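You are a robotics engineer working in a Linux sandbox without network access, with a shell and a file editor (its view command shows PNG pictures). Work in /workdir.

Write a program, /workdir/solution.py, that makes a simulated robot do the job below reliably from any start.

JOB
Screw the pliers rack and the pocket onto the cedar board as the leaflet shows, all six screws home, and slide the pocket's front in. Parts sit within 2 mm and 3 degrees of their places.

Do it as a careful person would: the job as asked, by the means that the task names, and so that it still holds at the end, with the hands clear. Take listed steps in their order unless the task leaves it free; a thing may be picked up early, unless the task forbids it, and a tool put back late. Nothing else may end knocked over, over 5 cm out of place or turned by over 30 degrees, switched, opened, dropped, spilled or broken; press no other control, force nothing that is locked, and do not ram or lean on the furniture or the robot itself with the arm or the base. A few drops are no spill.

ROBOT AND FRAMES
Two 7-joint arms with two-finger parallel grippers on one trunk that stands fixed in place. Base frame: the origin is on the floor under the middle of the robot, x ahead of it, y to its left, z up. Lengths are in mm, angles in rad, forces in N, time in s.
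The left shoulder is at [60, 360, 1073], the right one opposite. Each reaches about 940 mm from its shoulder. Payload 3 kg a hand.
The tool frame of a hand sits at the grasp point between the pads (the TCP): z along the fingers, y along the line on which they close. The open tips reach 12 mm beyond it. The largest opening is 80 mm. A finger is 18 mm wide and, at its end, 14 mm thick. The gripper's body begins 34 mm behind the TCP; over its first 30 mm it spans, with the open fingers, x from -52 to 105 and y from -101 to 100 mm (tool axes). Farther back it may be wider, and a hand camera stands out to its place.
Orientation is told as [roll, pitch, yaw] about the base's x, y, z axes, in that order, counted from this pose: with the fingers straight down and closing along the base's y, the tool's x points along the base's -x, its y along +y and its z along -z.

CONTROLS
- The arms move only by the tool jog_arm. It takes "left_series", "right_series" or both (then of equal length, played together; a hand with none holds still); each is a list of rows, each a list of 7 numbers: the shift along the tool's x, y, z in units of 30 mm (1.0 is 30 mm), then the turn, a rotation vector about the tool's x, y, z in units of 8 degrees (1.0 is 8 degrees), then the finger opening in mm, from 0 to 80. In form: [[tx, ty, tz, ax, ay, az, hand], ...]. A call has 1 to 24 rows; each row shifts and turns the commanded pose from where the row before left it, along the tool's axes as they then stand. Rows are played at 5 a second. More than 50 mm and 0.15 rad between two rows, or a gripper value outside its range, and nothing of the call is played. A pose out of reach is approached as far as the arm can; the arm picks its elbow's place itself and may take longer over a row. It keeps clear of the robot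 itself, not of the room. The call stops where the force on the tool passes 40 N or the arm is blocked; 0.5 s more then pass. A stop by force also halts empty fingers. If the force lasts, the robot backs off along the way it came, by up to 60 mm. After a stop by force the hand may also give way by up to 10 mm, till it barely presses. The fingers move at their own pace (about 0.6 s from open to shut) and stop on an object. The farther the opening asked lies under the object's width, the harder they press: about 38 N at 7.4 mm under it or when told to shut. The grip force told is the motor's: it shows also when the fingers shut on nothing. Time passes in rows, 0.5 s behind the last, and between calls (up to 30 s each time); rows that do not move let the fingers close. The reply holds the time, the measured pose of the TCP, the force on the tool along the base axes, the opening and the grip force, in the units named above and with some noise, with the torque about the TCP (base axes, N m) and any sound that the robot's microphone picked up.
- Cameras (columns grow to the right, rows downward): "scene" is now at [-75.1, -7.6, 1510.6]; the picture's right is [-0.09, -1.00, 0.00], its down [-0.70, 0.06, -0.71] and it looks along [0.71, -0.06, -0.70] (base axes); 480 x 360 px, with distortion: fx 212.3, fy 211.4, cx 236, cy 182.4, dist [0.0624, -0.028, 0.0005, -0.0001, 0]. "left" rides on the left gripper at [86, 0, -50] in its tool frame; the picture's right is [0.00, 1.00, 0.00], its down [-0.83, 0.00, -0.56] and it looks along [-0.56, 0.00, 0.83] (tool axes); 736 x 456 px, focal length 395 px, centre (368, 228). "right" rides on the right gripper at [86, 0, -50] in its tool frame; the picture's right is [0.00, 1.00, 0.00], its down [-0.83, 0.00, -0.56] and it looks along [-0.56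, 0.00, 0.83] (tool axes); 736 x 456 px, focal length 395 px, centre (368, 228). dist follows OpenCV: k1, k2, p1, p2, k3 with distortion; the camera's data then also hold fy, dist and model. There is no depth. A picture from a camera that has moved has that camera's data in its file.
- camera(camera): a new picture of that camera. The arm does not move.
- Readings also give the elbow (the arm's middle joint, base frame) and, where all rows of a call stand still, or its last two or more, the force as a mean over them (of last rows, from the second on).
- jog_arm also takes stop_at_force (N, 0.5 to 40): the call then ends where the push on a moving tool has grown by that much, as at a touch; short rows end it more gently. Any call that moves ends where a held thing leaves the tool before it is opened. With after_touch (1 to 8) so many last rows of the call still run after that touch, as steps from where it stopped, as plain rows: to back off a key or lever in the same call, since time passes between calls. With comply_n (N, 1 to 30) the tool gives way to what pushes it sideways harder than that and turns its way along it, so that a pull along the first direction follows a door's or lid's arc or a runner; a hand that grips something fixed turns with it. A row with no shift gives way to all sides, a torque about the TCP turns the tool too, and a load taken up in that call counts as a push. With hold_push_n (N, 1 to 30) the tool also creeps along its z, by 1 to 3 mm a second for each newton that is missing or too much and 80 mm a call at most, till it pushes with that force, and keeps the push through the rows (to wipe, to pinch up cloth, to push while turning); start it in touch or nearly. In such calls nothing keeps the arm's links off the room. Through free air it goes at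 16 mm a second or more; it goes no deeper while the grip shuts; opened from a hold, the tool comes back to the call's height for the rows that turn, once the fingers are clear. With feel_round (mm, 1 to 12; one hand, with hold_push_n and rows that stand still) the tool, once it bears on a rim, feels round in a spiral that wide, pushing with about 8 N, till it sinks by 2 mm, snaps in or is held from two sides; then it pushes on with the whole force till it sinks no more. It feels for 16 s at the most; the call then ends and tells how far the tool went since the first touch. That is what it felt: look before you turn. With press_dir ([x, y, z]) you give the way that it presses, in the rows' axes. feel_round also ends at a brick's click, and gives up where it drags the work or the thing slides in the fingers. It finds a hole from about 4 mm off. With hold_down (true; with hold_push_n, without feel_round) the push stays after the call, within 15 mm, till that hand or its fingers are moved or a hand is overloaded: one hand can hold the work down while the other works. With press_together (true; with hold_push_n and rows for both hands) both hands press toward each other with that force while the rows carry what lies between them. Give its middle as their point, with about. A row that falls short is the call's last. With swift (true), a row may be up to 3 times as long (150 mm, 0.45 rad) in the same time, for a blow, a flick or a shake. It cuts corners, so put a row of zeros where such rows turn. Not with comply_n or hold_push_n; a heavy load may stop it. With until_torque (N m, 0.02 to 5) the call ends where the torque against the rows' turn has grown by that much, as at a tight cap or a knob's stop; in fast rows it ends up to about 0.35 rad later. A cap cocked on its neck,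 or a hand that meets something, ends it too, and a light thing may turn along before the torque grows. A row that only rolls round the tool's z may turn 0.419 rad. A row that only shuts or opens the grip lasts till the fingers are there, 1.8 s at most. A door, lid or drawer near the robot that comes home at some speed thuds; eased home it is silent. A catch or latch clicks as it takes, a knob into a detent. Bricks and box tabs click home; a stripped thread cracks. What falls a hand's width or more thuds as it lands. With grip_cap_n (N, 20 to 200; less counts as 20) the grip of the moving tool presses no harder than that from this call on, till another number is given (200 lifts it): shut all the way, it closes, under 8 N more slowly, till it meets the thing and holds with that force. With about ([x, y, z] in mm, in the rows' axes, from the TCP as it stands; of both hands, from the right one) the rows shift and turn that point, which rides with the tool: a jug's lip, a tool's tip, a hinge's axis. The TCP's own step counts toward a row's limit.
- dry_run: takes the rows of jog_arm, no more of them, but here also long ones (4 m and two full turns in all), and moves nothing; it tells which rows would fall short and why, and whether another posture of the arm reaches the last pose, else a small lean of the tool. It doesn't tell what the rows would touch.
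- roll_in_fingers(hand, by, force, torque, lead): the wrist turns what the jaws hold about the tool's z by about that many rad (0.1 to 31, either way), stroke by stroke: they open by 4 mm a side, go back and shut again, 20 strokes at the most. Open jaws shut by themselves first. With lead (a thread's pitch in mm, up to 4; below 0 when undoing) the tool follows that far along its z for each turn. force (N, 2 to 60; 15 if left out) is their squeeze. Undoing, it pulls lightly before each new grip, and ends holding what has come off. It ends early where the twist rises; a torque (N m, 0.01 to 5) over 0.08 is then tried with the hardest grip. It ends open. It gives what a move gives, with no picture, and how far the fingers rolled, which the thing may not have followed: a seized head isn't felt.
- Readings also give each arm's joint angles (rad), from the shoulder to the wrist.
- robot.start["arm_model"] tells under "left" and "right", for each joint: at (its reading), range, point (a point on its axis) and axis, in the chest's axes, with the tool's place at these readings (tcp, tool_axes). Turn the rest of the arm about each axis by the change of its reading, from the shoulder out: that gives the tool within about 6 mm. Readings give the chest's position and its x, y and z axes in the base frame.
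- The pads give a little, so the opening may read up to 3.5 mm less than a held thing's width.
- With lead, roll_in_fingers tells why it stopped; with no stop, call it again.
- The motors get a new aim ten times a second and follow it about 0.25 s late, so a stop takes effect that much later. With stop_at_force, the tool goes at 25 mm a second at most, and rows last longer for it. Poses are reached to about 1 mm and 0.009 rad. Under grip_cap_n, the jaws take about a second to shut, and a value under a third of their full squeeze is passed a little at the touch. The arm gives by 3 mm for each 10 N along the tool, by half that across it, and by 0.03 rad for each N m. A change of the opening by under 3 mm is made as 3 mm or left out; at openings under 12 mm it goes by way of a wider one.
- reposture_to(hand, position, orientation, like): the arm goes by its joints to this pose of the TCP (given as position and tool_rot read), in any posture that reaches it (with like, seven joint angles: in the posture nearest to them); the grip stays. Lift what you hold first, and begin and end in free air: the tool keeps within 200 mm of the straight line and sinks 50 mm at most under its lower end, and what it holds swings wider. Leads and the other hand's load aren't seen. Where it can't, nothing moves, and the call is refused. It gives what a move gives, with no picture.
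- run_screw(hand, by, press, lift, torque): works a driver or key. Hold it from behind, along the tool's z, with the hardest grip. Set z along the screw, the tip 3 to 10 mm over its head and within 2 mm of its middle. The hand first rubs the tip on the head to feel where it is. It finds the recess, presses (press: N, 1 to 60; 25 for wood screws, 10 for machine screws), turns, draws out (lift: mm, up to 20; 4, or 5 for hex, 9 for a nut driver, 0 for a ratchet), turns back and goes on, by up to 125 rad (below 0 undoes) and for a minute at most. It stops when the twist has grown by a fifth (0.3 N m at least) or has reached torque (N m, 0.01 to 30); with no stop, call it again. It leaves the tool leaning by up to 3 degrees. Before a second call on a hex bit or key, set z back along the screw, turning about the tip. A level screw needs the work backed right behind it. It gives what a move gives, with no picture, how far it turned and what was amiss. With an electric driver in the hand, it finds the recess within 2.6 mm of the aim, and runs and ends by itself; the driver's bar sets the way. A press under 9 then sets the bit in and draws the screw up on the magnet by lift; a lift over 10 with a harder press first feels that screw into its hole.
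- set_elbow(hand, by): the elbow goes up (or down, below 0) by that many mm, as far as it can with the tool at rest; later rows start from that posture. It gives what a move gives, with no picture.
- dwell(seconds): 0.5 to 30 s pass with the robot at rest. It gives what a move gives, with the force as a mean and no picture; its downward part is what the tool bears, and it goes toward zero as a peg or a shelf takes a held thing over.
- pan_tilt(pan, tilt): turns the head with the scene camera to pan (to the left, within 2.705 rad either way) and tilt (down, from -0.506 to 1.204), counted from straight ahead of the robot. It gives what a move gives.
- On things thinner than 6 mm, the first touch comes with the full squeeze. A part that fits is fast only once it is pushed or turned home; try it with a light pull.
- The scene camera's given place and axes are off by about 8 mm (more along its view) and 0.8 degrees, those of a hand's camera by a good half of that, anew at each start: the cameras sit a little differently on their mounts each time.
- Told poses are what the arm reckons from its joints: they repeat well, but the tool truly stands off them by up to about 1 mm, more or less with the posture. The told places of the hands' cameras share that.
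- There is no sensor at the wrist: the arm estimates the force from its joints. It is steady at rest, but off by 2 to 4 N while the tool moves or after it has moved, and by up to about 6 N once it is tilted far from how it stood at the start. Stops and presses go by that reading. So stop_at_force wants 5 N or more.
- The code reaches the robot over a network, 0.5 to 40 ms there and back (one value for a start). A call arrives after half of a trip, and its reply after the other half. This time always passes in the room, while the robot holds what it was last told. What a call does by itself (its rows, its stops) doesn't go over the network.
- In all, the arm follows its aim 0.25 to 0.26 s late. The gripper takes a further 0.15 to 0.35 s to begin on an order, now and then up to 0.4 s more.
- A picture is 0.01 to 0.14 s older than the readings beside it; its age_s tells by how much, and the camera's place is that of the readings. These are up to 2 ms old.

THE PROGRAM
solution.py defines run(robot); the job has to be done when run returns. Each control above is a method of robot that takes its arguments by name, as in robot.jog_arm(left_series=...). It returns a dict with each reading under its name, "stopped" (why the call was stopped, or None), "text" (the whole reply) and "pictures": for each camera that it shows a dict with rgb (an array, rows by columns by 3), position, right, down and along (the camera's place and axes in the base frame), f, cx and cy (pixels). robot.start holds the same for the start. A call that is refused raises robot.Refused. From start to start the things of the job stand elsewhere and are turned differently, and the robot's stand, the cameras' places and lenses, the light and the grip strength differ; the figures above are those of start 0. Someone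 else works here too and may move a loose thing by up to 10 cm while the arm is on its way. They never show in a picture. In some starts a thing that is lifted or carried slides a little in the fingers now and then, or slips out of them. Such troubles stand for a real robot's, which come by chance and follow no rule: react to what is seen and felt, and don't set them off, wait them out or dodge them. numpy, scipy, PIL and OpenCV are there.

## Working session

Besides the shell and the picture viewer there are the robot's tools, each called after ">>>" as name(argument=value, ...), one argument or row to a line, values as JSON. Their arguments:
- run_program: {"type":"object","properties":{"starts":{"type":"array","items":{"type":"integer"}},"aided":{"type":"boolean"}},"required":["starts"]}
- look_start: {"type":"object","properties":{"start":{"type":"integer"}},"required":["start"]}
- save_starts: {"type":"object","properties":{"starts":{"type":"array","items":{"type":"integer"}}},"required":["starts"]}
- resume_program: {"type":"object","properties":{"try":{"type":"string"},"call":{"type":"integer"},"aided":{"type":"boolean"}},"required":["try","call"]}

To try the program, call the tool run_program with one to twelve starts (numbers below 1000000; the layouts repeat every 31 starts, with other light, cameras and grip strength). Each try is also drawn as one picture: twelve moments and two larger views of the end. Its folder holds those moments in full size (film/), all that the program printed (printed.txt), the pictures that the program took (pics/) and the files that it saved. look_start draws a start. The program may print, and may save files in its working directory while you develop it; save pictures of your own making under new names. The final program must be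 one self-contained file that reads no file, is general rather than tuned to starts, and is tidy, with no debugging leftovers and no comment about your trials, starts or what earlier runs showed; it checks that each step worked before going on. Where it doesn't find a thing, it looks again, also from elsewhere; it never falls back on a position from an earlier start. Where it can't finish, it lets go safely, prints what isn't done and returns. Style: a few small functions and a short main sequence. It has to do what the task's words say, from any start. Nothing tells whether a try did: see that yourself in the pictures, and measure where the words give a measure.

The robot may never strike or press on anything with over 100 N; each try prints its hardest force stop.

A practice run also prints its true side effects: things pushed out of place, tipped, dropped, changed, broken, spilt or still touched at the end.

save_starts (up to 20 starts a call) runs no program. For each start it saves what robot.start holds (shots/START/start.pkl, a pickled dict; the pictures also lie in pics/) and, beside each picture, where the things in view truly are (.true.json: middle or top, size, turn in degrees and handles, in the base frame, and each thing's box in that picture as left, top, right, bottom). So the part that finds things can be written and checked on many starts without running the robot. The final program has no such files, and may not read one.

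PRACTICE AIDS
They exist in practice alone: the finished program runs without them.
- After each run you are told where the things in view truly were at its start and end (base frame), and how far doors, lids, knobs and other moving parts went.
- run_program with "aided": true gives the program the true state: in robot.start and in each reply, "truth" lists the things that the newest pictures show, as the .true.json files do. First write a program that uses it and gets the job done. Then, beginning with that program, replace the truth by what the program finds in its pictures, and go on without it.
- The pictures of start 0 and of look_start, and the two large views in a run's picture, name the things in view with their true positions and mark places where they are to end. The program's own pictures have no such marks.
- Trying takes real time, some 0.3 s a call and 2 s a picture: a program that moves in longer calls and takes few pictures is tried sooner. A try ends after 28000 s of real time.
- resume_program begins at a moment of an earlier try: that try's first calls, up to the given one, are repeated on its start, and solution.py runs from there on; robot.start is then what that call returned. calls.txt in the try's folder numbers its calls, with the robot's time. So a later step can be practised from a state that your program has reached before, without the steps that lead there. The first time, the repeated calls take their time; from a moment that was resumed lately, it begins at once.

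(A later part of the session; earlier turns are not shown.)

```bash
cd /workdir/dev; cat p4.py
```

```text
# ---------------------------------------------------------------- handling the parts

def grips(shape, tilt):
    """Ways to hold a part: the tool's pose in the part's frame, and the width between the pads."""
    near = frame(-20 if tilt else 0, 0, 4 * tilt) @ hand_at((0, 0, 0), 0, tilt)
    if shape is FRONT:
        return [(frame(28, 0, 19.5, yaw) @ near, 10) for yaw in (QUARTER, -QUARTER)] + \
               [(hand_at((28, 0, 18), yaw, tilt), 65) for yaw in (0, np.pi)]
    return [(frame(0, 0, min(18, shape.size[2] + 1), yaw) @ near, shape.size[1]) for yaw in (0, np.pi)]


def finger_room(bench, part, hand, width):
    """The free room beside the part where the fingers of that hand pose go."""
    pads = apply(hand, [(x, side * width / 2, 6) for x in (-10, 0, 10) for side in (-1, 1)])
    higher = [thing for thing in bench.things if thing is not part and thing.top > hand[2, 3] - 13.5]
    return min(thing.distance(pads).min() for thing in higher)


def choose_grip(bench, part, goals=None):
    """The handiest upright grip for taking the part to one of the goals; with none, a leaning one will do."""
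    arm, options = bench.left, []
    for tilt in [0] if goals else np.arange(0, 0.56, 0.05):
        for (grip, width), goal in itertools.product(grips(part.shape, tilt), goals or [part.pose]):
            hands = [part.pose @ grip, goal @ grip]
            room = finger_room(bench, part, hands[0], width)
            if min(map(arm.slack, hands)) > 0 and room > 19:
                cost = 5 * tilt + sum(abs(arm.twist(hand)) for hand in hands) + (room < 24) + (width > 60)
                options.append((cost, grip, width, goal))
    return min(options, key=lambda option: option[0])[1:] if options else None


def check_hold(bench, arm, view):
    """Measures whether and how the part has slid in the fingers."""
    part = bench.held(arm)
    require(arm.holds(part), f'the {part.shape.name} has slipped out of the fingers')
    still = fit(view, part, 0, ('y',) if part.width > 10 else ('x',))[1]
    pose, match = fit(view, part, 6, ('x', 'z', 'pitch') if part.width > 10 else ('y', 'z', 'roll'), ANYHOW)
    log('hold', part.shape.name, desc(inv(part.pose) @ pose), round(still, 2), round(match, 2))
    require(max(still, match) > 0.4, f'the {part.shape.name} is not seen in the fingers')
    if match > still + 0.15:
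        part.put(pose, arm)


def grasp(bench, arm, part, grip, width):
    """Comes down on a part from just above, grips it and measures how it lies in the fingers."""
    hand = part.pose @ grip
    arm.settle(raised(hand, 25), [(20, 0, 0), (-20, 0, 0)], 0.8)
    arm.move(raised(hand, 6), pace=8)
    arm.move(hand, pace=2, stop_at_force=15)
    arm.set_grip(0)
    require(abs(arm.opening - width + 0.5) < 3, f'the fingers have not closed on the {part.shape.name}')
    pose, match = fit(arm.look(bench.things), part, 2.5)
    log('grasp', desc(inv(part.pose) @ pose), desc(inv(arm.pose @ inv(grip)) @ pose), round(match, 2))
    part.put(pose if match > 0.5 else arm.pose @ inv(grip), arm)
    part.width = width


def pick(bench, arm, part, grip, width):
    """Takes a part after a last look at it, and lifts it."""
    arm.grip = min(80.0, width + 2 * np.clip(finger_room(bench, part, part.pose @ grip, width) - 18, 3.5, 12))
    arm.travel(raised(part.pose @ grip, 45), CARRY)
    expect(arm.look(bench.things), part, 8)
    grasp(bench, arm, part, grip, width)
    arm.move(raised(arm.pose, 40), pace=10)
    require(arm.holds(part), f'the {part.shape.name} has slipped out of the fingers')


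def let_go(bench, arm, carrier=None):
    """Opens the fingers a little and lifts the hand off its part."""
    part = bench.held(arm)
    part.put(part.pose, carrier)
    arm.set_grip(min(80.0, part.width + 9))
    arm.move(raised(arm.pose, 50), pace=15)


def lower(bench, arm, goal):
    """Sets the held part down at goal with a light push; gives how far above it the part has stayed."""
    part = bench.held(arm)
    hand = goal @ inv(part.local)
    arm.move(raised(hand, 0.5), pace=2)
    arm.press(7)
    return arm.height - hand[2, 3]


def free_spot(bench, part, lane):
    """The nearest pose on the table where the held part lies clear of everything and is easy to take again."""
    arm, others = bench.left, [thing for thing in bench.things if thing.carrier is None] + list(lane)
    spots = [frame(x, y, TABLE, turn + yaw_of(part.pose) - yaw_of(arm.pose))
             for x in range(540, 860, 20) for y in range(-100, 700, 20)
             for turn in ((0, -0.8, -QUARTER) if part.shape is BAR else (0,))]
    for room in (36, 26, 20):
        for spot in sorted(spots, key=lambda spot: apart(spot, part.pose)[0]):
            parked = Thing(part.shape, spot)
            if (arm.slack(hand_at(parked.middle)) > 2 * room - 32 and arm.slack(spot @ inv(part.local)) > 8
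                    and bench.table.margin(parked.points).min() > room - 12
                    and all(parked.gap(other) > room for other in others)):
                return spot
    raise Setback(f'there is no free spot for the {part.shape.name}')


def put_down(bench, arm, lane=()):
    """Lays the held part on a free spot off the board's lane; the right hand lays the front back on the blocks."""
    part, carrier = bench.held(bench.use(arm)), None if arm is bench.left else bench.board
    spot = carrier.pose @ ON_BLOCKS if carrier else free_spot(bench, part, lane)
    log('put down', part.shape.name, desc(spot))
    arm.travel(raised(spot @ inv(part.local), 40), CARRY, 25)
    check_hold(bench, arm, arm.look(bench.things))
    arm.move(raised(spot @ inv(part.local), 6), pace=10)
    require(abs(lower(bench, arm, spot)) < 6, f'the {part.shape.name} has not come down flat')
    let_go(bench, arm)
    part.put(spot, carrier)


def in_the_way(thing, lane, room):
    gaps = [thing.gap(passing) for passing in lane]
    return gaps[-1] < room or min(gaps) < min(room, gaps[0] - 2)


def way_out(bench, part):
    """The shortest shift that takes a part to where the fingers get at it."""
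    start = part.pose
    others = [thing for thing in bench.things if thing is not part and thing.top > start[2, 3] + 4]
    for length, angle in itertools.product((20, 35, 50, 70, 100), np.arange(16) * np.pi / 8):
        shift = -length * np.array([np.cos(angle), np.sin(angle), 0])
        lane = [Thing(part.shape, frame(*share * shift) @ start) for share in np.linspace(0, 1, 8)]
        if bench.table.margin(lane[-1].points).min() > 10 and not any(in_the_way(thing, lane, 8) for thing in others):
            part.put(frame(*0.75 * shift) @ start)
            free = choose_grip(bench, part)
            part.put(start)
            if free:
                return frame(*shift)
    raise Setback(f'the {part.shape.name} cannot be reached')


def slide_clear(bench, part):
    """Draws a part that is hemmed in or too far off into the open, with the fingertips pressed on it."""
    arm, shift = bench.use(bench.left), way_out(bench, part)
    point = apply(part.pose, (0, 0, part.shape.face)) + 15 * UP
    touches = [hand_at(point, arm.bearing(point), tilt) for tilt in np.arange(0, 0.66, 0.05)]
    touch = next((touch for touch in touches if min(arm.slack(touch), arm.slack(shift @ touch)) > 3), touches[-1])
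    log('slide', desc(part.pose), desc(shift), desc(touch))
    arm.grip = 0.0
    arm.travel(raised(touch, 20), CARRY)
    arm.move(touch, pace=5, stop_at_force=10)
    arm.press(7)
    arm.move(shift @ arm.pose, pace=6, hold_push_n=7, press_dir=(-arm.pose[2, :3]).tolist())
    arm.move(raised(arm.pose, 40))
    arm.grip = 80.0
    part.put(shift @ part.pose)
    expect(look_at(bench, part.middle, 230, arm.bearing(part.middle)), part, 14)


def park(bench, part, lane=()):
    if not choose_grip(bench, part):
        slide_clear(bench, part)
    choice = choose_grip(bench, part)
    require(choice, f'the {part.shape.name} cannot be reached')
    pick(bench, bench.use(bench.left), part, *choice[:2])
    put_down(bench, bench.left, lane)


def offset(part, place):
    """How far the part's corners lie from that pose: sideways, and up or down."""
    points = corners(part.shape.bounds)
    gaps = apply(part.pose, points) - apply(place, points)
    return norm(gaps[:, :2], axis=1).max(), np.abs(gaps[:, 2]).max()


def fetch(bench, shape, goal):
    """Takes the handiest loose part of that shape. Gives it, its grip, and the turn by which it may differ from goal."""
    parts = [part for part in bench.loose() if part.shape is shape]
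    require(parts, f'no {shape.name} is left on the table')
    for part in parts:
        if not part.known:
            inspect(bench, part)
    goals = [goal, goal @ frame(yaw=np.pi)] if shape is BAR else [goal]
    part = min(parts, key=lambda part: round(abs(wrap(yaw_of(part.pose) - yaw_of(goal))) / np.pi) * 1000
               + norm(part.middle - goal[:3, 3]))
    if not choose_grip(bench, part, goals):
        park(bench, part)
    choice = choose_grip(bench, part, goals)
    require(choice, f'the {shape.name} cannot be taken to its place')
    pick(bench, bench.use(bench.left), part, *choice[:2])
    return part, choice[0], inv(goal) @ choice[2]


def seat(bench, part, place):
    """Sets the held part on its place and lets go; gives how far it is then seen to lie from it."""
    arm, board = bench.left, bench.board
    goal = board.pose @ place
    arm.settle(raised(goal @ inv(part.local), 6), apply(part.local, corners(part.shape.bounds)[::2]), 0.35)
    proud = lower(bench, arm, goal)
    log('proud', round(proud, 2), offset(part, goal))
    if proud > 1.8 and part.shape in (SPACER, BLOCK):
        arm.press(10, feel_round=2.5)
        log('felt', offset(part, goal))
    let_go(bench, arm)
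    view = arm.look(bench.things)
    expect(view, board)
    pose, match = fit(view, part, 6, fine=ANYHOW, start=board.pose @ place)
    require(match > 0.45, f'the {part.shape.name} is not seen on the board')
    part.put(pose)
    log('mounted', part.shape.name, desc(inv(board.pose @ place) @ pose), np.round([*offset(part, board.pose @ place), match], 2))
    return offset(part, board.pose @ place)


def mount(bench, shape, place):
    """Sets a part on its place, which is told in the board's frame, and corrects it till it sits there."""
    arm, board = bench.left, bench.board
    part, grip, turn = fetch(bench, shape, board.pose @ place)
    place = place @ turn
    arm.travel(frame(-10, 30, 40) @ board.pose @ place @ inv(part.local), CARRY, 25)
    view = arm.look(bench.things)
    check_hold(bench, arm, view)
    expect(view, board)
    for allowed in np.array([0.9, 1.1, 1.3, 1.5]) + {BAR: 0.6, FRONT: 3}.get(shape, 0):
        aside, above = seat(bench, part, place)
        if aside < allowed and above < 1.7:
            part.put(board.pose @ place, board)
            return
        grasp(bench, arm, part, grip, part.width)
        arm.move(raised(arm.pose, 8), pace=4)
    raise Setback(f'the {shape.name} does not sit in its place')


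# ---------------------------------------------------------------- bringing the board within reach

DRIVER_TILT, TIP_CARRY = 0.3, TABLE + 103


def board_slack(bench, pose):
    """How well both hands reach all their work on a board at that pose."""
    block = hand_at(apply(pose, (146, 0, 34)), yaw_of(pose) + QUARTER)
    screw = apply(pose, (-145, 20, TIP_CARRY + DRIVER_GRIP - TABLE))
    entry = hand_at(apply(pose, (106, 100, 45)), yaw_of(pose) + np.pi)
    right = bench.right
    return min(bench.left.slack(block), right.slack(hand_at(screw, right.bearing(screw), DRIVER_TILT)), right.slack(entry))


def lane_of(start, goal, bend):
    """The board on its way to goal; bend makes it go more sideways first."""
    turn, shift = wrap(yaw_of(goal) - yaw_of(start)), goal[:3, 3] - start[:3, 3]
    shares = np.linspace(0, 1, 11)
    return [Thing(BOARD, frame(*start[:3, 3] + shift * [t - bend * t * (1 - t), t + bend * t * (1 - t), 0],
                               yaw_of(start) + t * turn)) for t in shares]


def plan_lane(bench):
    """The board's way to where both hands reach it, past the stand and the tool block."""
    start, fixed = bench.board.pose, [bench.stand, bench.holder]
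    goals = [frame(x, y, TABLE, np.radians(yaw)) for x in range(640, 720, 10) for y in range(-10, 90, 10)
             for yaw in range(-102, -77, 4)]
    rated = [(min(board_slack(bench, goal), 18) - 0.03 * apart(start, goal)[0] - 5 * apart(start, goal)[1], goal)
             for goal in goals if board_slack(bench, goal) > 2
             and bench.table.margin(apply(goal, corners(BOARD.bounds))).min() > 0]
    for (_, goal), bend in itertools.product(sorted(rated, key=lambda rating: -rating[0]), (0, 0.5, 1)):
        lane = lane_of(start, goal, bend)
        if not any(in_the_way(thing, lane, 16) for thing in fixed):
            return lane
    raise Setback('there is no room for the board within reach of both hands')


def drag(bench, lane):
    """Draws the board along the lane with a fingertip of each hand pressed on it."""
    for tilt in np.arange(0, 0.5, 0.05):
        touches = [hand_at((x, -54, 31), QUARTER, tilt) for x in (-150, 112)]
        if all(arm.slack(raised(lane[0].pose @ touch, 20)) > 4 for arm, touch in zip(bench.arms, touches)):
            break
    for arm in bench.arms:
        arm.grip = 0.0
    for height, pace in [(150, 40), (20, 25), (2, 5)]:
        move_both(bench, [[raised(lane[0].pose @ touch, height)] for touch in touches], pace)
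    move_both(bench, [[arm.pose] * 3 for arm in bench.arms], hold_push_n=10)
    board, pressed = bench.board, [inv(lane[0].pose) @ arm.pose for arm in bench.arms]
    move_both(bench, [[step.pose @ touch for step in lane[1:]] for touch in pressed], 15, hold_push_n=10)
    board.put(lane[-1].pose)
    move_both(bench, [[raised(arm.pose, 120)] for arm in bench.arms])


def see_board(bench):
    board = bench.board
    expect(look_at(bench, board.middle, 330, yaw_of(board.pose) + QUARTER), board, 16)


def bring_board(bench):
    """Clears a lane and draws the board to where both hands reach all of it."""
    board = bench.board
    lane = plan_lane(bench)
    log('lane', desc(lane[0].pose), desc(lane[-1].pose), board_slack(bench, lane[-1].pose))
    for part in sorted(bench.loose(), key=lambda part: part.middle[0]):
        if in_the_way(part, lane, 26):
            park(bench, part, lane)
    see_board(bench)
    require(apart(board.pose, lane[0].pose)[0] < 8, 'the board has been moved')
    drag(bench, lane)
    see_board(bench)
    require(board_slack(bench, board.pose) > 0, 'the board has not come within reach')
```

```bash
cd /workdir/dev; cat p5.py m2.py dbg.py; cat build.sh go.sh
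```

```text
# ---------------------------------------------------------------- the driver and the screws

SCREW, BIT_DEPTH, POINT = 32.0, 3.0, 2.7
GIVE = np.array([0.19, 0.0, 0.3])  # how the tip gives way under a push: mm per N, in the driver's frame
NUDGES = [np.array([radius * np.cos(2.4 * k), radius * np.sin(2.4 * k), 0])
          for k, radius in enumerate([0, 0, *np.linspace(1.0, 2.6, 12)])]


def with_tip(bench, point, yaw=None):
    """The right hand's pose that has the driver upright with its tip at that point."""
    arm = bench.right
    return frame(*point, arm.bearing(point) if yaw is None else yaw) @ inv(bench.held(arm).local)


def tip_height(bench):
    return bench.held(bench.right).pose[2, 3]


def carry_tip(bench, point, yaw=None):
    bench.right.travel(with_tip(bench, point, yaw), TIP_CARRY + DRIVER_GRIP)


def lift_tip(bench, height=TIP_CARRY):
    arm, driver = bench.right, bench.held(bench.right)
    if driver.load:
        arm.move(driver.pose @ frame(*GIVE * driver.load) @ inv(driver.local), pace=3)
        driver.load = 0
    arm.move(raised(arm.pose, height - tip_height(bench)), pace=12)


def driver_seen(view, driver):
    """The pose that the view suggests for the held driver, which can slide and pivot between the pads."""
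    pose = fit(view, driver, 4, ('y', 'roll'), start=driver.pose @ inv(driver.bias))[0]
    pose, match = fit(view, driver, 7, ('z', 'pitch'), ('y', 'z', 'pitch', 'roll'), pose)
    require(match > 0.6 and view.arm.holds(driver), 'the driver is not seen in the fingers')
    return pose


def check_driver(bench, view):
    driver = bench.held(bench.right)
    pose = driver_seen(view, driver) @ driver.bias
    log('driver', desc(inv(driver.pose) @ pose), 'tip in tool', (inv(view.tool) @ pose)[:3, 3].round(2).tolist())
    driver.put(pose, bench.right)


def look_past_driver(bench, target, side, height=TIP_CARRY):
    """A view that has target beside the held driver, to its right (side 1) or left (-1)."""
    arm = bench.use(bench.right)
    pose = with_tip(bench, (*target[:2], height))
    camera = pose @ arm.mount
    ray = camera[:3, :3] @ (-0.42 * side, -0.33, 1)
    seen = camera[:3, 3] + ray * (target[2] - camera[2, 3]) / ray[2]
    arm.travel(frame(*(target - seen)) @ pose, TIP_CARRY + DRIVER_GRIP)
    view = arm.look(bench.things)
    check_driver(bench, view)
    return view


def aim_tip(bench, point, yaw=None):
    """Brings the tip to a point just over its work."""
    pose, tip = with_tip(bench, point, yaw), bench.held(bench.right).local[:3, 3]
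    bench.right.travel(raised(pose, 6), TIP_CARRY + DRIVER_GRIP)
    bench.right.settle(pose, [tip], 0.4)


def driver_home(holder):
    """The driver's pose in the left hole of the tool block."""
    return holder.pose @ frame(yaw=0 if holder.pose[1, 0] < 0 else np.pi) @ frame(-42, 0, 6, QUARTER)


def porch(holder):
    """A point for the tip in front of the driver's hole, from where the way in is free."""
    return apply(driver_home(holder), (-120, 0, TIP_CARRY - TABLE - 6))


def take_driver(bench):
    arm, holder = bench.use(bench.right), bench.holder
    arm.grip = 80.0
    arm.travel(arm.sight(holder.middle + 35 * UP, 390, yaw_of(driver_home(holder))), TABLE + 280)
    view = arm.look(bench.things)
    expect(view, holder, 12)
    driver = Thing(DRIVER, driver_home(holder))
    for tilt in np.arange(DRIVER_TILT, 0.66, 0.03):
        grip = hand_at((0, 0, DRIVER_GRIP), 0, tilt)
        if arm.slack(raised(driver.pose @ grip, 80)) > 2:
            break
    arm.travel(raised(driver.pose @ grip, 55), TABLE + 270)
    pose, match = fit(arm.look(bench.things), driver, 6, ('x', 'y'))
    log('driver in holder', tilt, desc(inv(driver.pose) @ pose), match)
    require(match > 0.5, 'the driver is not seen in the tool block')
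    arm.settle(raised(pose @ grip, 8), [(0, 0, 0)], 0.6)
    arm.move(pose @ grip, pace=3)
    arm.set_grip(0)
    require(abs(arm.opening - 42) < 3, 'the fingers have not closed on the driver')
    view = arm.look(bench.things)
    driver.put(pose, arm)
    driver.width, driver.bias, driver.load = 42, np.eye(4), 0
    seen = driver_seen(view, driver)
    ray = apply(inv(seen), view.camera[:3, 3])
    driver.bias = frame(*ray * (pose - seen)[2, 3] / ray[2])
    log('bias', desc(driver.bias), desc(inv(pose) @ seen @ driver.bias))
    driver.put(seen @ driver.bias, arm)
    bench.things.append(driver)
    lift_tip(bench, TABLE + 84)
    arm.move(with_tip(bench, porch(holder), yaw_of(pose)))


def return_driver(bench):
    arm, holder, driver = bench.use(bench.right), bench.holder, bench.held(bench.right)
    view = look_past_driver(bench, apply(driver_home(holder), (0, 0, 64)), 1, TIP_CARRY + 20)
    expect(view, holder, 8)
    home = driver_home(holder)
    carry_tip(bench, porch(holder), yaw_of(home))
    over = with_tip(bench, home[:3, 3] + 68 * UP, yaw_of(home))
    arm.move(raised(over, 10))
    arm.settle(over, [driver.local[:3, 3]], 0.4)
    arm.move(raised(over, -14), pace=2, stop_at_force=10)
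    arm.move(raised(over, -65), pace=5, stop_at_force=15)
    arm.press(6)
    log('returned', tip_height(bench) - home[2, 3])
    require(tip_height(bench) < home[2, 3] + 5, 'the driver has not gone into its hole')
    arm.set_grip(80)
    bench.things.remove(driver)
    arm.move(raised(arm.pose, 60), pace=15)
    arm.travel(arm.rest, TABLE + 270)


def screw_heads(bench):
    """Looks at the stand; gives the heads of the screws in it, the nearest first."""
    view = look_past_driver(bench, bench.stand.middle, 1)
    expect(view, bench.stand, 10)
    places = [bench.stand.pose @ frame(x, y, 37) for x in (-30, 0, 30) for y in (-15, 15)]
    log('heads', [[round(float(view.likeness(grid(place, 2.4, 0.8), t).mean()), 2) for t in (STEEL, TAN)] for place in places])
    heads = [place[:3, 3] for place in places
             if (view.likeness(grid(place, 2.4, 0.8), STEEL) - 0.3 * view.likeness(grid(place, 2.4, 0.8), TAN)).mean() > 0.1]
    return sorted(heads, key=lambda head: head[0] - head[1])


def set_bit(bench, head):
    """Presses the bit on a head till it turns and drops in, allowing for the arm's giving way forward."""
    arm, driver = bench.right, bench.held(bench.right)
    aim_tip(bench, head + 3 * UP)
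    log('   aimed', np.round(apply(inv(driver.pose), head), 1))
    as_held, level = inv(driver.local), raised(driver.pose, head[2] - tip_height(bench))
    arm.move(level @ as_held, level @ frame(-2.3, 0, -4.5) @ as_held, pace=1.3)
    log('   pressed', np.round(apply(inv(driver.pose), head), 1))
    if tip_height(bench) > head[2] - 1.6:
        arm.move(*[driver.pose @ frame(1.5 * np.cos(a), 1.5 * np.sin(a), -0.1 * a) @ as_held for a in range(8)])
        log('   circled', np.round(apply(inv(driver.pose), head), 1))


def take_screw(bench):
    """Draws a screw from the stand on the magnetic bit, unless one is out already that has not yet bitten."""
    left = 6 - sum(len(set(part.started)) for part in bench.things)
    for nudge in NUDGES:
        heads = screw_heads(bench)
        if len(heads) < left:
            return
        set_bit(bench, heads[0] + 1.3 * nudge)
        lift_tip(bench)
    raise Setback('no screw comes with the bit')


def feel_down(bench, *points):
    """Takes the tip slowly through these points, without turning the driver, till it bears on something."""
    arm, tip = bench.right, bench.held(bench.right).pose[:3, 3]
    arm.probe(*[frame(*point - tip) @ arm.pose for point in points], pace=1.5, stop_at_force=7)
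    log('   rests', np.round(bench.held(arm).pose[:3, 3] - bench.mouth, 1))
    return tip_height(bench)


def thread_screw(bench, mouth):
    """Lowers the screw on the bit into the part's hole, feeling for it."""
    for nudge in NUDGES[1:]:
        aim_tip(bench, mouth + nudge + (SCREW - BIT_DEPTH + 2) * UP)
        if any(feel_down(bench, mouth + nudge + 18 * UP) < mouth[2] + 22 for _ in range(2)):
            return
    raise Setback('the screw does not go into its hole')


def drive_to(bench, level, force):
    """Presses the driver, which makes it run, and keeps it upright till its tip is at that level or sinks no more."""
    arm, driver = bench.right, bench.held(bench.right)
    start = driver.pose
    for count in range(12):
        before, astray = tip_height(bench), apply(inv(start), driver.pose[:3, 3])
        shift = start[:3, :2] @ (GIVE * (driver.load - force) - 0.6 * astray)[:2]
        driver.load = force
        require(not arm.press(force, 6, shift), 'the driver has been stopped')
        log('   driving', force, np.round(bench.held(bench.right).pose[:3, 3] - bench.mouth, 1), 0)
        require(before - tip_height(bench) < 2.5 + force / 4, 'the bit has slipped off the screw')
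        if tip_height(bench) < level or count and before - tip_height(bench) < 0.25:
            break
    return tip_height(bench) < level


def start_screw(bench, mouth, rest):
    """Pecks with the screw till the tip rests as low as it does over the pilot hole, and the screw bites there."""
    for count, nudge in enumerate(NUDGES):
        height = feel_down(bench, (*(mouth + nudge)[:2], rest + 5), mouth + nudge - 2 * UP)
        if height < rest + 1.5 + 0.1 * count and drive_to(bench, rest - 2.2, 15):
            return
        lift_tip(bench, rest + 5)
    raise Setback('the screw has not found its pilot hole')


def hole_offset(bench, view, part, place, hole):
    """How far from its place the view shows the hole of a part that is not yet screwed tight."""
    if part.screwed:
        return np.zeros(3)
    part.put(part.pose)
    expect(view, part, 5)
    offset = apply(part.pose, (hole, 0, 0)) - apply(bench.board.pose @ place, (hole, 0, 0))
    log('place', desc(inv(bench.board.pose @ place) @ part.pose))
    require(part.started or norm(offset) < 3, f'the {part.shape.name} has left its place')
    part.put(part.pose, bench.board)
    return offset


def look_at_board(bench, point):
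    """A view past the held driver at that point of the board, which corrects the board's pose, and where it shows the point."""
    view = look_past_driver(bench, apply(bench.board.pose, point), -1)
    expect(view, bench.board)
    return view, view.on_plane(view.project(apply(bench.board.pose, point)), TABLE + point[2])


def drive_screw(bench, place, hole, tight):
    """Screws the part at that place on the board through its hole at that x: home, or only till the screw has bitten."""
    part = bench.part_at(place)
    top = apply(place, (hole, 0, part.shape.size[2]))
    if not bench.held(bench.use(bench.right)):
        take_driver(bench)
    if hole not in part.started:
        take_screw(bench)
    view, mouth = look_at_board(bench, top)
    bench.mouth = mouth
    mouth = mouth + (np.mean(bench.aim_errors, axis=0) if bench.aim_errors else UP)
    home = mouth[2] - BIT_DEPTH
    thread_screw(bench, mouth + hole_offset(bench, view, part, place, hole))
    start_screw(bench, mouth, home + SCREW - part.shape.size[2] - POINT)
    require(tip_height(bench) > mouth[2] or hole in part.started, 'there is no screw on the bit')
    part.started.append(hole)
    if tight:
        drive_to(bench, home + 4, 19)
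        drive_to(bench, home - 5, 29)
        log('screwed', np.round([tip_height(bench) - home], 2))
        require(-4.5 < tip_height(bench) - home < 1.8, 'the screw is not home')
        part.screwed.append(hole)
    tip = bench.held(bench.right).pose[:3, 3]
    lift_tip(bench)
    view, mouth = look_at_board(bench, top)
    log('aim error', (tip + BIT_DEPTH * UP - mouth).round(1), 'moved', (mouth - bench.mouth).round(1))
    if tight:
        bench.aim_errors.append(tip + BIT_DEPTH * UP - mouth)
    confirm(view, part, 3 if tight else 10)
    log('local', desc(part.local))


# ---------------------------------------------------------------- the pocket's front

ON_BLOCKS, IN_GROOVES, HOME = frame(106, -10, 36, QUARTER), frame(106, 47, 26, QUARTER), frame(106, 5, 26, QUARTER)


def in_grooves(bench, gap=0.0):
    """The front's pose in line with the grooves, as the blocks have come to stand, that far from home."""
    turn = np.mean([wrap(2 * yaw_of(block.local) - np.pi) / 2 for block in bench.all(BLOCK)])
    return bench.board.pose @ frame(106, 0, 26, QUARTER + turn) @ frame(5 + gap)


def gap_seen(bench, held_as):
    """How far the front is from home. The board slides easily, so this takes a new look at it."""
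    arm, board = bench.right, bench.board
    front = Thing(FRONT, arm.pose @ held_as)
    view = arm.look([front if thing.shape is FRONT else thing for thing in bench.things])
    pose, match = fit(view, board, 12)
    require(match > 0.45, 'the board is not seen under the front')
    log('board', desc(inv(board.pose) @ pose), round(match, 2))
    board.put(pose)
    log('advance', desc(inv(in_grooves(bench)) @ front.pose))
    return (inv(in_grooves(bench)) @ front.pose)[0, 3]


def advance(bench, held_as, gap):
    """Moves the front on toward that gap; gives the gap reached."""
    bench.right.probe(in_grooves(bench, gap) @ inv(held_as), pace=3, stop_at_force=12)
    return gap_seen(bench, held_as)


def way_in(bench):
    """The front's poses on its way in: one corner first, then against that groove's wall for the other to follow."""
    poses = []
    for step, gap in enumerate(np.linspace(62, 46, 22)):
        aside, yaw = np.interp(gap, [53.5, 55.5], [1.2, -2]), np.interp(gap, [46, 51], [0, 0.1])
        poses.append(in_grooves(bench, gap) @ frame(-33, aside, 0.8 * np.sin(step) * (gap > 49), yaw) @ frame(33))
    return poses


def enter_front(bench):
    """The right hand takes the front off the blocks, which tells it their height, and sets it into their grooves."""
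    arm, front, (grip, width) = bench.use(bench.right), bench.part_at(ON_BLOCKS), grips(FRONT, 0)[0]
    arm.travel(raised(front.pose @ grip, 45), CARRY)
    expect(arm.look(bench.things), bench.board)
    pick(bench, arm, front, grip, width)
    arm.move(raised(in_grooves(bench, 66) @ inv(front.local), 25))
    for lift in (0, -0.8, 0.8, -1.5, 1.5):
        check_hold(bench, arm, arm.look(bench.things))
        hands = [raised(pose @ inv(front.local), lift) for pose in way_in(bench)]
        arm.settle(hands[0], apply(front.local, corners(FRONT.solids[0])[::2]), 0.6)
        try:
            arm.probe(*hands, stop_at_force=12)
            if gap_seen(bench, front.local) < 51 and advance(bench, front.local, 40) < 46:
                let_go(bench, arm)
                return front.put(bench.board.pose @ IN_GROOVES, bench.board)
        finally:
            if bench.held(arm):
                arm.move(in_grooves(bench, 68) @ inv(front.local), pace=4)
    raise Setback('the front does not go into the grooves')


def push_front(bench):
    """Pushes the front home with one pad, which leaves it free to find its way in the grooves."""
    arm, front = bench.use(bench.right), bench.part_at(IN_GROOVES)
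    pushed_as, gap, arm.grip = inv(frame(-35) @ grips(FRONT, 0)[0][0]), 46, 80.0
    arm.travel(raised(in_grooves(bench, 54) @ inv(pushed_as), 30), CARRY)
    arm.move(in_grooves(bench, 54) @ inv(pushed_as), pace=5, stop_at_force=10)
    for _ in range(7):
        goal = max(gap - 16, -2.5)
        gap = advance(bench, pushed_as, goal)
        if goal < -2 and gap < 1.5:
            break
    arm.move(in_grooves(bench, gap + 4) @ inv(pushed_as), pace=3)
    arm.move(raised(arm.pose, 50), pace=15)
    pose, match = fit(arm.look(bench.things), front, 4, fine=ANYHOW, start=in_grooves(bench))
    log('front in', desc(inv(in_grooves(bench)) @ pose), match)
    short, aside, above = np.abs((inv(in_grooves(bench)) @ pose)[:3, 3])
    require(match > 0.5 and short < 1.5 and max(aside, above) < 3.5, 'the front is not home')
    front.put(bench.board.pose @ HOME, bench.board)


# ---------------------------------------------------------------- the job

LEAFLET = [('left spacer', SPACER, frame(-145, 0, 16, QUARTER), [20]),
           ('right spacer', SPACER, frame(-5, 0, 16, QUARTER), [20]),
           ('bar', BAR, frame(-75, -20, 36), [70, -70]),
           ('left block', BLOCK, frame(66, 0, 16, QUARTER), [0]),
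           ('right block', BLOCK, frame(146, 0, 16, -QUARTER), [0])]


def open_steps(bench):
    """What is left of the leaflet, in its order: what is to be done, the function and its arguments."""
    steps = []
    for name, shape, place, holes in LEAFLET:
        part = bench.part_at(place)
        if not part:
            steps.append((f'place the {name}', mount, (shape, place)))
        steps += [(f'start a screw of the {name}', drive_screw, (place, hole, False))
                  for hole in holes[1:] if not (part and hole in part.started)]
        steps += [(f'drive a screw of the {name}', drive_screw, (place, hole, True))
                  for hole in holes if not (part and hole in part.screwed)]
    if bench.all(DRIVER):
        steps.append(('put the driver back', return_driver, ()))
    for name, step, arguments, done_at in [('fetch the front', mount, (FRONT, ON_BLOCKS), (ON_BLOCKS, IN_GROOVES, HOME)),
                                           ('set the front into the grooves', enter_front, (), (IN_GROOVES, HOME)),
                                           ('push the front home', push_front, (), (HOME,))]:
        if not bench.part_at(*done_at):
            steps.append((name, step, arguments))
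    return steps


def lift_hands(bench):
    """Brings both hands up off the work, and notes what has slipped out of them."""
    for arm in bench.arms:
        thing = bench.held(arm)
        if thing and not arm.holds(thing):
            thing.lose()
            thing = None
        if thing is None and arm.grip < 80:
            arm.set_grip(min(80.0, arm.opening + 10))
        if thing and thing.shape is DRIVER:
            lift_tip(bench)
        else:
            arm.probe(raised(arm.pose, max(0 if thing else 50, TABLE + 130 - arm.height)), pace=15)


def get_ready(bench):
    """Takes stock of the table, lays down any held part and brings the board within reach."""
    lift_hands(bench)
    require(not any(thing.shape is DRIVER for thing in bench.lost()), 'the driver has been dropped')
    survey(bench)
    if not bench.left.calibrated:
        calibrate(bench, bench.right)
        calibrate(bench, bench.left)
        survey(bench)
    for arm in bench.arms[::-1]:
        if bench.held(arm) and bench.held(arm).shape is not DRIVER:
            put_down(bench, arm)
    if board_slack(bench, bench.board.pose) < (-5 if bench.part_at(LEAFLET[0][2]) else 3):
        if bench.all(DRIVER):
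            return_driver(bench)
        bring_board(bench)


def clear_hands(bench):
    """Lets go of what is still held, and takes both hands away."""
    lift_hands(bench)
    for arm in bench.arms:
        if bench.held(arm):
            return_driver(bench) if bench.held(arm).shape is DRIVER else put_down(bench, arm)
    for arm in bench.arms:
        bench.use(arm)


def attempt(bench, name, step, arguments=()):
    log('=== STEP', name)
    try:
        step(bench, *arguments)
    except (Setback, bench.robot.Refused) as setback:
        print(f'Trying to {name}: {setback}.')
        return False
    return True


def run(robot):
    import traceback
    bench = load_state(robot, f'/workdir/runs/{RESUME[0]}/state_{RESUME[1]}.pkl') if RESUME else Bench(Spy(robot))
    ready, setbacks = bool(RESUME) and bench.ready, 0
    try:
        for _ in range(STEPS):
            if setbacks >= BUDGET or not open_steps(bench): break
            bench.ready = ready; save_state(bench)
            ready = attempt(bench, *open_steps(bench)[0]) if ready else attempt(bench, 'get ready', get_ready)
            setbacks += not ready
        bench.ready = ready; save_state(bench)
        if STEPS == 999: attempt(bench, 'clear the hands', clear_hands)
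        for name, _, _ in open_steps(bench)[:1]:
            print('Not done:', name)
    except Exception as e:
        print('CRASH', traceback.format_exc()[-600:])


import pickle as _pickle, time as _time, builtins as _bi
def log(*a):
    with open('trace.txt', 'a') as f: _bi.print(*a, file=f)
def print(*a):
    log('PRINT', *a); _bi.print(*a, flush=True)
def desc(T):
    return np.round(T[:3,3],1).tolist()+np.degrees(Rotation.from_matrix(T[:3,:3]).as_euler('xyz'))[::-1].round(2).tolist()
def robot_keys(r): return [k for k in r if k.startswith(('left_','right_','chest','head','time'))]
class Spy:
    def __init__(s, robot, n=0):
        s._r, s.n, s.start, s.Refused = robot, n, robot.start, robot.Refused
    def __getattr__(s, name):
        f = getattr(s._r, name)
        def g(**kw):
            r = f(**kw); s.n += 1
            sides = [k[:-7] for k in kw if k.endswith('_series')] or [kw[k] for k in ('hand',) if k in kw]
            o = {k: (len(v) if k.endswith('_series') else np.round(v,2).tolist() if isinstance(v,list) else v) for k, v in kw.items()}
            line = f'  #{s.n} {name} {o} t={r.get("time")}'
            for d in sides:
                line += f' | {r[d+"_position"]} {r[d+"_tool_rot"]} F{r[d+"_wrist_force"]} T{r[d+"_torque"]} o{r[d+"_opening"]} g{r[d+"_finger_force"]} J{np.round(r[d+"_joint angles"],1).tolist()}'
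            extra = [l for l in r['text'].split('\n') if l.split(':')[0] not in robot_keys(r) and name != 'camera']
            log(line.replace('_series',''), *extra)
            return r
        return g
def save_state(bench):
    robot = bench.robot; n = robot.n
    def th(t): return (t.shape.name, None if t.local is NOWHERE else t.local, None if t.carrier is None else (t.carrier.side if isinstance(t.carrier, Arm) else bench.things.index(t.carrier)), {k:v for k,v in vars(t).items() if k not in ('shape','local','carrier')})
    _pickle.dump(dict(n=n, things=[th(t) for t in bench.things], table=vars(bench.table), arms=[{k: v for k, v in vars(a).items() if k != 'robot'} for a in bench.arms],
        extra={k:v for k,v in vars(bench).items() if k not in ('robot','things','table','arms','left','right','board','holder','stand','outlooks')}), open(f'state_{n}.pkl', 'wb'))
    log(f'STATE {n}')
def load_state(robot, path):
    d = _pickle.load(open(path, 'rb')); bench = Bench.__new__(Bench)
    bench.robot = Spy(robot, d['n']) if robot else None; bench.arms = []
    for a in d['arms']:
        arm = Arm.__new__(Arm); arm.squeeze=35; arm.joints=arm.easy_joints=[0,-0.1,0,2.2,0,1,0]; vars(arm).update(a); arm.robot = bench.robot; bench.arms.append(arm)
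        if robot and arm.side+'_position' in robot.start: arm.note(robot.start)
    bench.left, bench.right = bench.arms; bench.outlooks = itertools.cycle(OUTLOOKS)
    bench.table = Table(); vars(bench.table).update(d['table']); bench.aim_errors=globals().get('TIPERR',[]); vars(bench).update(d['extra'])
    shapes = {s.name: s for s in globals().values() if isinstance(s, Shape)}
    bench.things = [Thing(shapes[n], NOWHERE if l is None else l) for n, l, c, e in d['things']]
    bench.board, bench.holder, bench.stand = bench.things[:3]
    for t, (n, l, c, e) in zip(bench.things, d['things']):
        t.carrier = None if c is None else getattr(bench, c) if isinstance(c, str) else bench.things[c]; vars(t).update(e); t.screwed=t.screwed or []; t.load=getattr(t,'load',0)
    return bench
def _tints(self, points):
    logs = np.log((self.sample(self.project(points)) + 6) / self.arm.table_colour)
    return np.dstack([-np.diff(logs), logs[..., 0]])
View.tints = _tints

def told_tool(picture):
    camera = frame(*picture['position'])
    camera[:3, :3] = Rotation.from_matrix(np.column_stack([picture[k] for k in ('right', 'down', 'along')])).as_matrix()
    return camera @ inv(nominal_mount())
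#!/bin/bash
# build.sh MAIN : development build with logging
cd /workdir; cat dev/p1.py dev/p2.py dev/p3.py dev/p4.py dev/p5.py dev/dbg.py $1 > solution.py 2>/dev/null; python3 -m py_compile solution.py
#!/bin/bash
# go.sh BUDGET [RUN(025_0) CALL [STEPS]]
cd /workdir; dev/build.sh dev/m2.py
if [ -n "$2" ]; then R=$(basename runs/${2/_/_start}); echo "RESUME=('$R',$3)" >> solution.py; ls runs/$R/state_$3.pkl; else echo "RESUME=None" >> solution.py; fi
echo "BUDGET=$1; STEPS=${4:-999}" >> solution.py
python3 -m pyflakes solution.py 2>/dev/null
```

```bash
cd /workdir; cat dev/lk.py; cat dev/ed.py; cat dev/sum.py; ls runs/037_start130 | head -50; python3 dev/sum.py 037_130 037_133 | cut -c1-260
```

```text
from t_drv import *
import re
def cams(run):
    """all camera calls: (file, side, call no, following log lines, opening)"""
    R=f'/workdir/runs/{run}/'; L=open(R+'trace.txt').read().split('\n')
    fs=sorted((f for f in glob.glob(R+'pics/*.png') if '/000_' not in f),key=lambda f:int(f.split('/')[-1].split('_')[0])); out=[]; op={'left':80,'right':80}; k=0
    for i,l in enumerate(L):
        m=re.match(r"  #(\d+) camera \{'camera': '(\w+)'",l)
        if m:
            fol=list(itertools.takewhile(lambda x:not x.startswith('  #'),L[i+1:i+30])); out.append((fs[k],m[2],int(m[1]),fol,op[m[2]])); k+=1
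        elif l.startswith('  #'):
            sides=re.findall(r"'(left|right)':",l); os_=re.findall(r' o([\d.]+) g',l)
            for s,o in zip(sides,os_): op[s]=float(o)
    return out
_at={}
def tool_at(run,n,side):
    if run not in _at:
        last={}; at={}
        for l in open(f'/workdir/runs/{run}/trace.txt').read().split('\n'):
            m=re.match(r"  #(\d+) (\w+) (\{.*?\})",l)
            if not m: continue
            sides=re.findall(r"'(left|right)'",m[3]); ps=re.findall(r'\| (\[.*?\]) (\[.*?\])',l)
            for s,(p,r) in zip(sides,ps): r=eval(r); last[s]=frame(*eval(p),r[2],r[1],r[0])@DOWN
            at[int(m[1])]=dict(last)
        _at[run]=at
    return _at[run][n][side]
def view_of(b,run,c):
    f,s,n,fol,o=c; a=getattr(b,s); p=loadpic(f); a.pose=tool_at(run,n,s).copy(); a.pose[:3,:3]=told_tool(p)[:3,:3]; a.opening=o; return View(p,a,b.things)
def state(run,n,after=False):
    R=f'/workdir/runs/{run}/'; sts=sorted(int(re.search(r'state_(\d+)',f)[1]) for f in glob.glob(R+'state_*.pkl'))
    return load_state(None,R+f'state_{min(s for s in sts if s>=n) if after else max(s for s in sts if s<n)}.pkl')
def pose_in(l):
    x=eval(re.search(r'\[.*?\]',l)[0]); return frame(*x[:3],np.radians(x[3]))
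if __name__=='__main__':
    run=sys.argv[1].replace('_','_start'); ns=[int(a) for a in sys.argv[2:]]; ims=[]
    for f,s,n,fol,o in cams(run):
        if n in ns: ims.append(loadpic(f)['rgb']); print(n,f[-14:],fol[:2])
    mont(ims,'/workdir/pics/m.png',cols=2)
import re
def sub(f,a,b):
    f=f'/workdir/dev/{f}.py'; s=open(f).read(); assert s.count(a)==1,(f,a,s.count(a)); open(f,'w').write(s.replace(a,b))
def func(f,name,new):
    import ast
    f=f'/workdir/dev/{f}.py'; s=open(f).read(); n=[x for x in ast.walk(ast.parse(s)) if isinstance(x,ast.FunctionDef) and x.name==name]; assert len(n)==1,name
    L=s.split('\n'); L[n[0].lineno-1:n[0].end_lineno]=new.strip('\n').split('\n'); open(f,'w').write('\n'.join(L))
import re,glob,sys,numpy as np
# compact summary of a run's trace
for d in sorted(sum([glob.glob('/workdir/runs/'+a.replace('_','_start')+('*' if '_' not in a else '')) for a in sys.argv[1:]],[])):
    print('#####',d.split('/')[-1]); o=''; last=None
    for l in open(d+'/trace.txt'):
        l=l.rstrip().replace('np.float64','')
        m=re.match(r'   (driving \d+|rests|felt) \[(.*?)\] ?(\S*)',l)
        if l.startswith('STATE'):
            if o: print(o)
            o=l[6:]; last=None
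        elif l.startswith('=== STEP'): o+=' '+l[9:].replace('drive a screw of the','screw').replace('start a screw of the','start').replace('the ','')+':'
        elif m:
            v=m[2].split(); k=m[1].replace('driving ','')
            o+=(f' <{k} {v[0]},{v[1]}>' if k!=last else ' ')+v[2]; last=k
        elif re.match('   (pressed|circled)',l): o+=' '+l.split()[0][0].upper()+'['+' '.join(l[l.index('[')+1:-1].split())+']'
        elif l.startswith('screwed'): o+=' ='+' '.join(l[8:].split())
        elif l.startswith('mounted'): o+=' M['+' '.join(l[l.rindex('[')+1:-1].split())+']'
        elif l.startswith('put down'): o+=' park'
        elif l.startswith('advance'): o+=' A'+str(eval(l[l.index('['):])[:3]).replace(' ','')
        elif l.startswith(('PRINT','front in')): o+=' !!'+l.split(': ')[-1]
        elif l.startswith('driver in holder'): o+=f' tilt{float(l.split()[3]):.2f}'
    print(o)
calls.txt
film
film.png
pics
printed.txt
solution.py
state_0.pkl
state_105.pkl
state_130.pkl
state_166.pkl
state_183.pkl
state_210.pkl
state_247.pkl
state_275.pkl
state_303.pkl
state_329.pkl
state_354.pkl
state_370.pkl
state_376.pkl
state_392.pkl
state_398.pkl
state_414.pkl
state_420.pkl
state_436.pkl
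state_442.pkl
state_459.pkl
state_465.pkl
state_481.pkl
state_487.pkl
state_503.pkl
state_509.pkl
state_525.pkl
trace.txt
##### 037_start130
0 get ready: park park park park
105 place left spacer: M[0.6 0.26 0.97]
130 screw left spacer: tilt0.30 P[1.7 -0. 3.] <rests 0.,0.4>5.9 <13 0.,0.5>4.9 3.7 <19 0.3,0.5>1.4 -0.8 <29 1.6,1.5>-3.6 -3.5 =[-0.54]
166 place right spacer: M[0.78 0.21 0.95]
183 screw right spacer: P[1.9 0.7 2.9] <rests 0.1,0.2>6.2 <13 0.9,-0.1>4.7 3.4 <19 1.9,0.6>0.6 <29 4.,2.2>-3.6 -3.4 =[-0.44]
210 place bar: M[0.92 0.84 0.98] M[0.64 0.85 0.98]
247 screw bar: P[1. -0.2 2.7] <rests -0.2,0.5>11.7 <13 1.2,0.9>10.7 9.3 <19 1.5,0.4>6.7 4.5 2.9 1.6 0.5 <29 2.,0.9>-2.5 -3.7 -3.7 =[-0.72]
275 screw bar: P[1. 0.5 2.9] <rests 0.1,0.3>14.2 <13 2.1,1.8>14.2 <felt -2.2,-1.2>9.2 <13 -2.2,-1.3>8. <19 -1.8,-1.1>5.7 2.9 1.3 0.1 <29 -1.7,-1.>-3.3 -3.8 -3.8 =[-0.81]
303 place left block: M[0.83 0.56 0.92]
329 screw left block: P[2.1 -0.2 2.7] <rests -0.,-0.9>6.2 <13 0.2,-0.6>4.8 3. <19 0.4,-0.5>0.3 <29 1.4,-0.3>-3.3 -3.6 -3.5 =[-0.55]
354 place right block: park !!the grooved block cannot be taken to its place.
370 get ready:
376 place right block: park !!the grooved block cannot be taken to its place.
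392 get ready:
398 place right block: park !!the grooved block cannot be taken to its place.
414 get ready:
420 place right block: park !!the grooved block cannot be taken to its place.
436 get ready:
442 place right block: park !!the grooved block cannot be taken to its place.
459 get ready:
465 place right block: park !!the grooved block cannot be taken to its place.
481 get ready:
487 place right block: park !!the grooved block cannot be taken to its place.
503 get ready:
509 place right block: park !!the grooved block cannot be taken to its place.
525 clear hands: !!place the right block
##### 037_start133
0 get ready: park park park park
102 place left spacer: M[0.44 0.35 0.93]
126 screw left spacer: tilt0.39 P[2.3 0.3 2.7] <rests -0.9,-0.5>5.8 <13 -0.7,-0.3>5.1 4.2 3.3 <19 0.5,0.2>1.5 -0.5 <29 2.6,2.>-3.8 -3.8 =[-0.84]
163 place right spacer: M[0.8 0.38 0.91]
185 screw right spacer: P[1.3 -0.5 2.7] <rests -0.9,-0.5>5.5 <13 -0.7,-0.3>4.2 2.7 <19 -0.4,0.>0.3 <29 1.8,1.2>-4.1 -4.1 =[-1.13]
211 place bar: M[0.87 0.84 0.97]
235 screw bar: P[2. 0. 2.6] <rests -0.6,-0.5>26. 11.6 <13 2.5,0.5>11.1 11.2 <felt 0.5,0.4>8.8 <13 0.3,0.4>8.7 <19 0.3,0.4>6.9 5.2 4. 3. 2.5 2. 1.5 1.4 <29 0.2,0.2>-1.4 -3.3 -3.3 =[-0.25]
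271 screw bar: P[1.9 0.3 2.7] <rests 0.1,0.5>14.7 <13 3.5,1.1>14.1 14. <felt -1.7,14.2>-14.9 <13 2.,14.7>-14.8 <19 2.8,14.6>-15.5 <29 5.5,15.2>-15.4 =[-12.4]
297 place left block: !!the grooved block is not where it was seen.
304 get ready:
310 place left block: !!the grooved block is not where it was seen.
313 get ready:
328 place left block: !!the grooved block is not where it was seen.
331 get ready:
346 place left block: !!the grooved block is not where it was seen.
349 get ready:
364 place left block: !!the grooved block is not where it was seen.
367 get ready:
382 place left block: !!the grooved block is not where it was seen.
385 get ready:
399 place left block: !!the grooved block is not where it was seen.
403 get ready:
417 place left block: !!the grooved block is not where it was seen.
422 clear hands: !!place the left block
```

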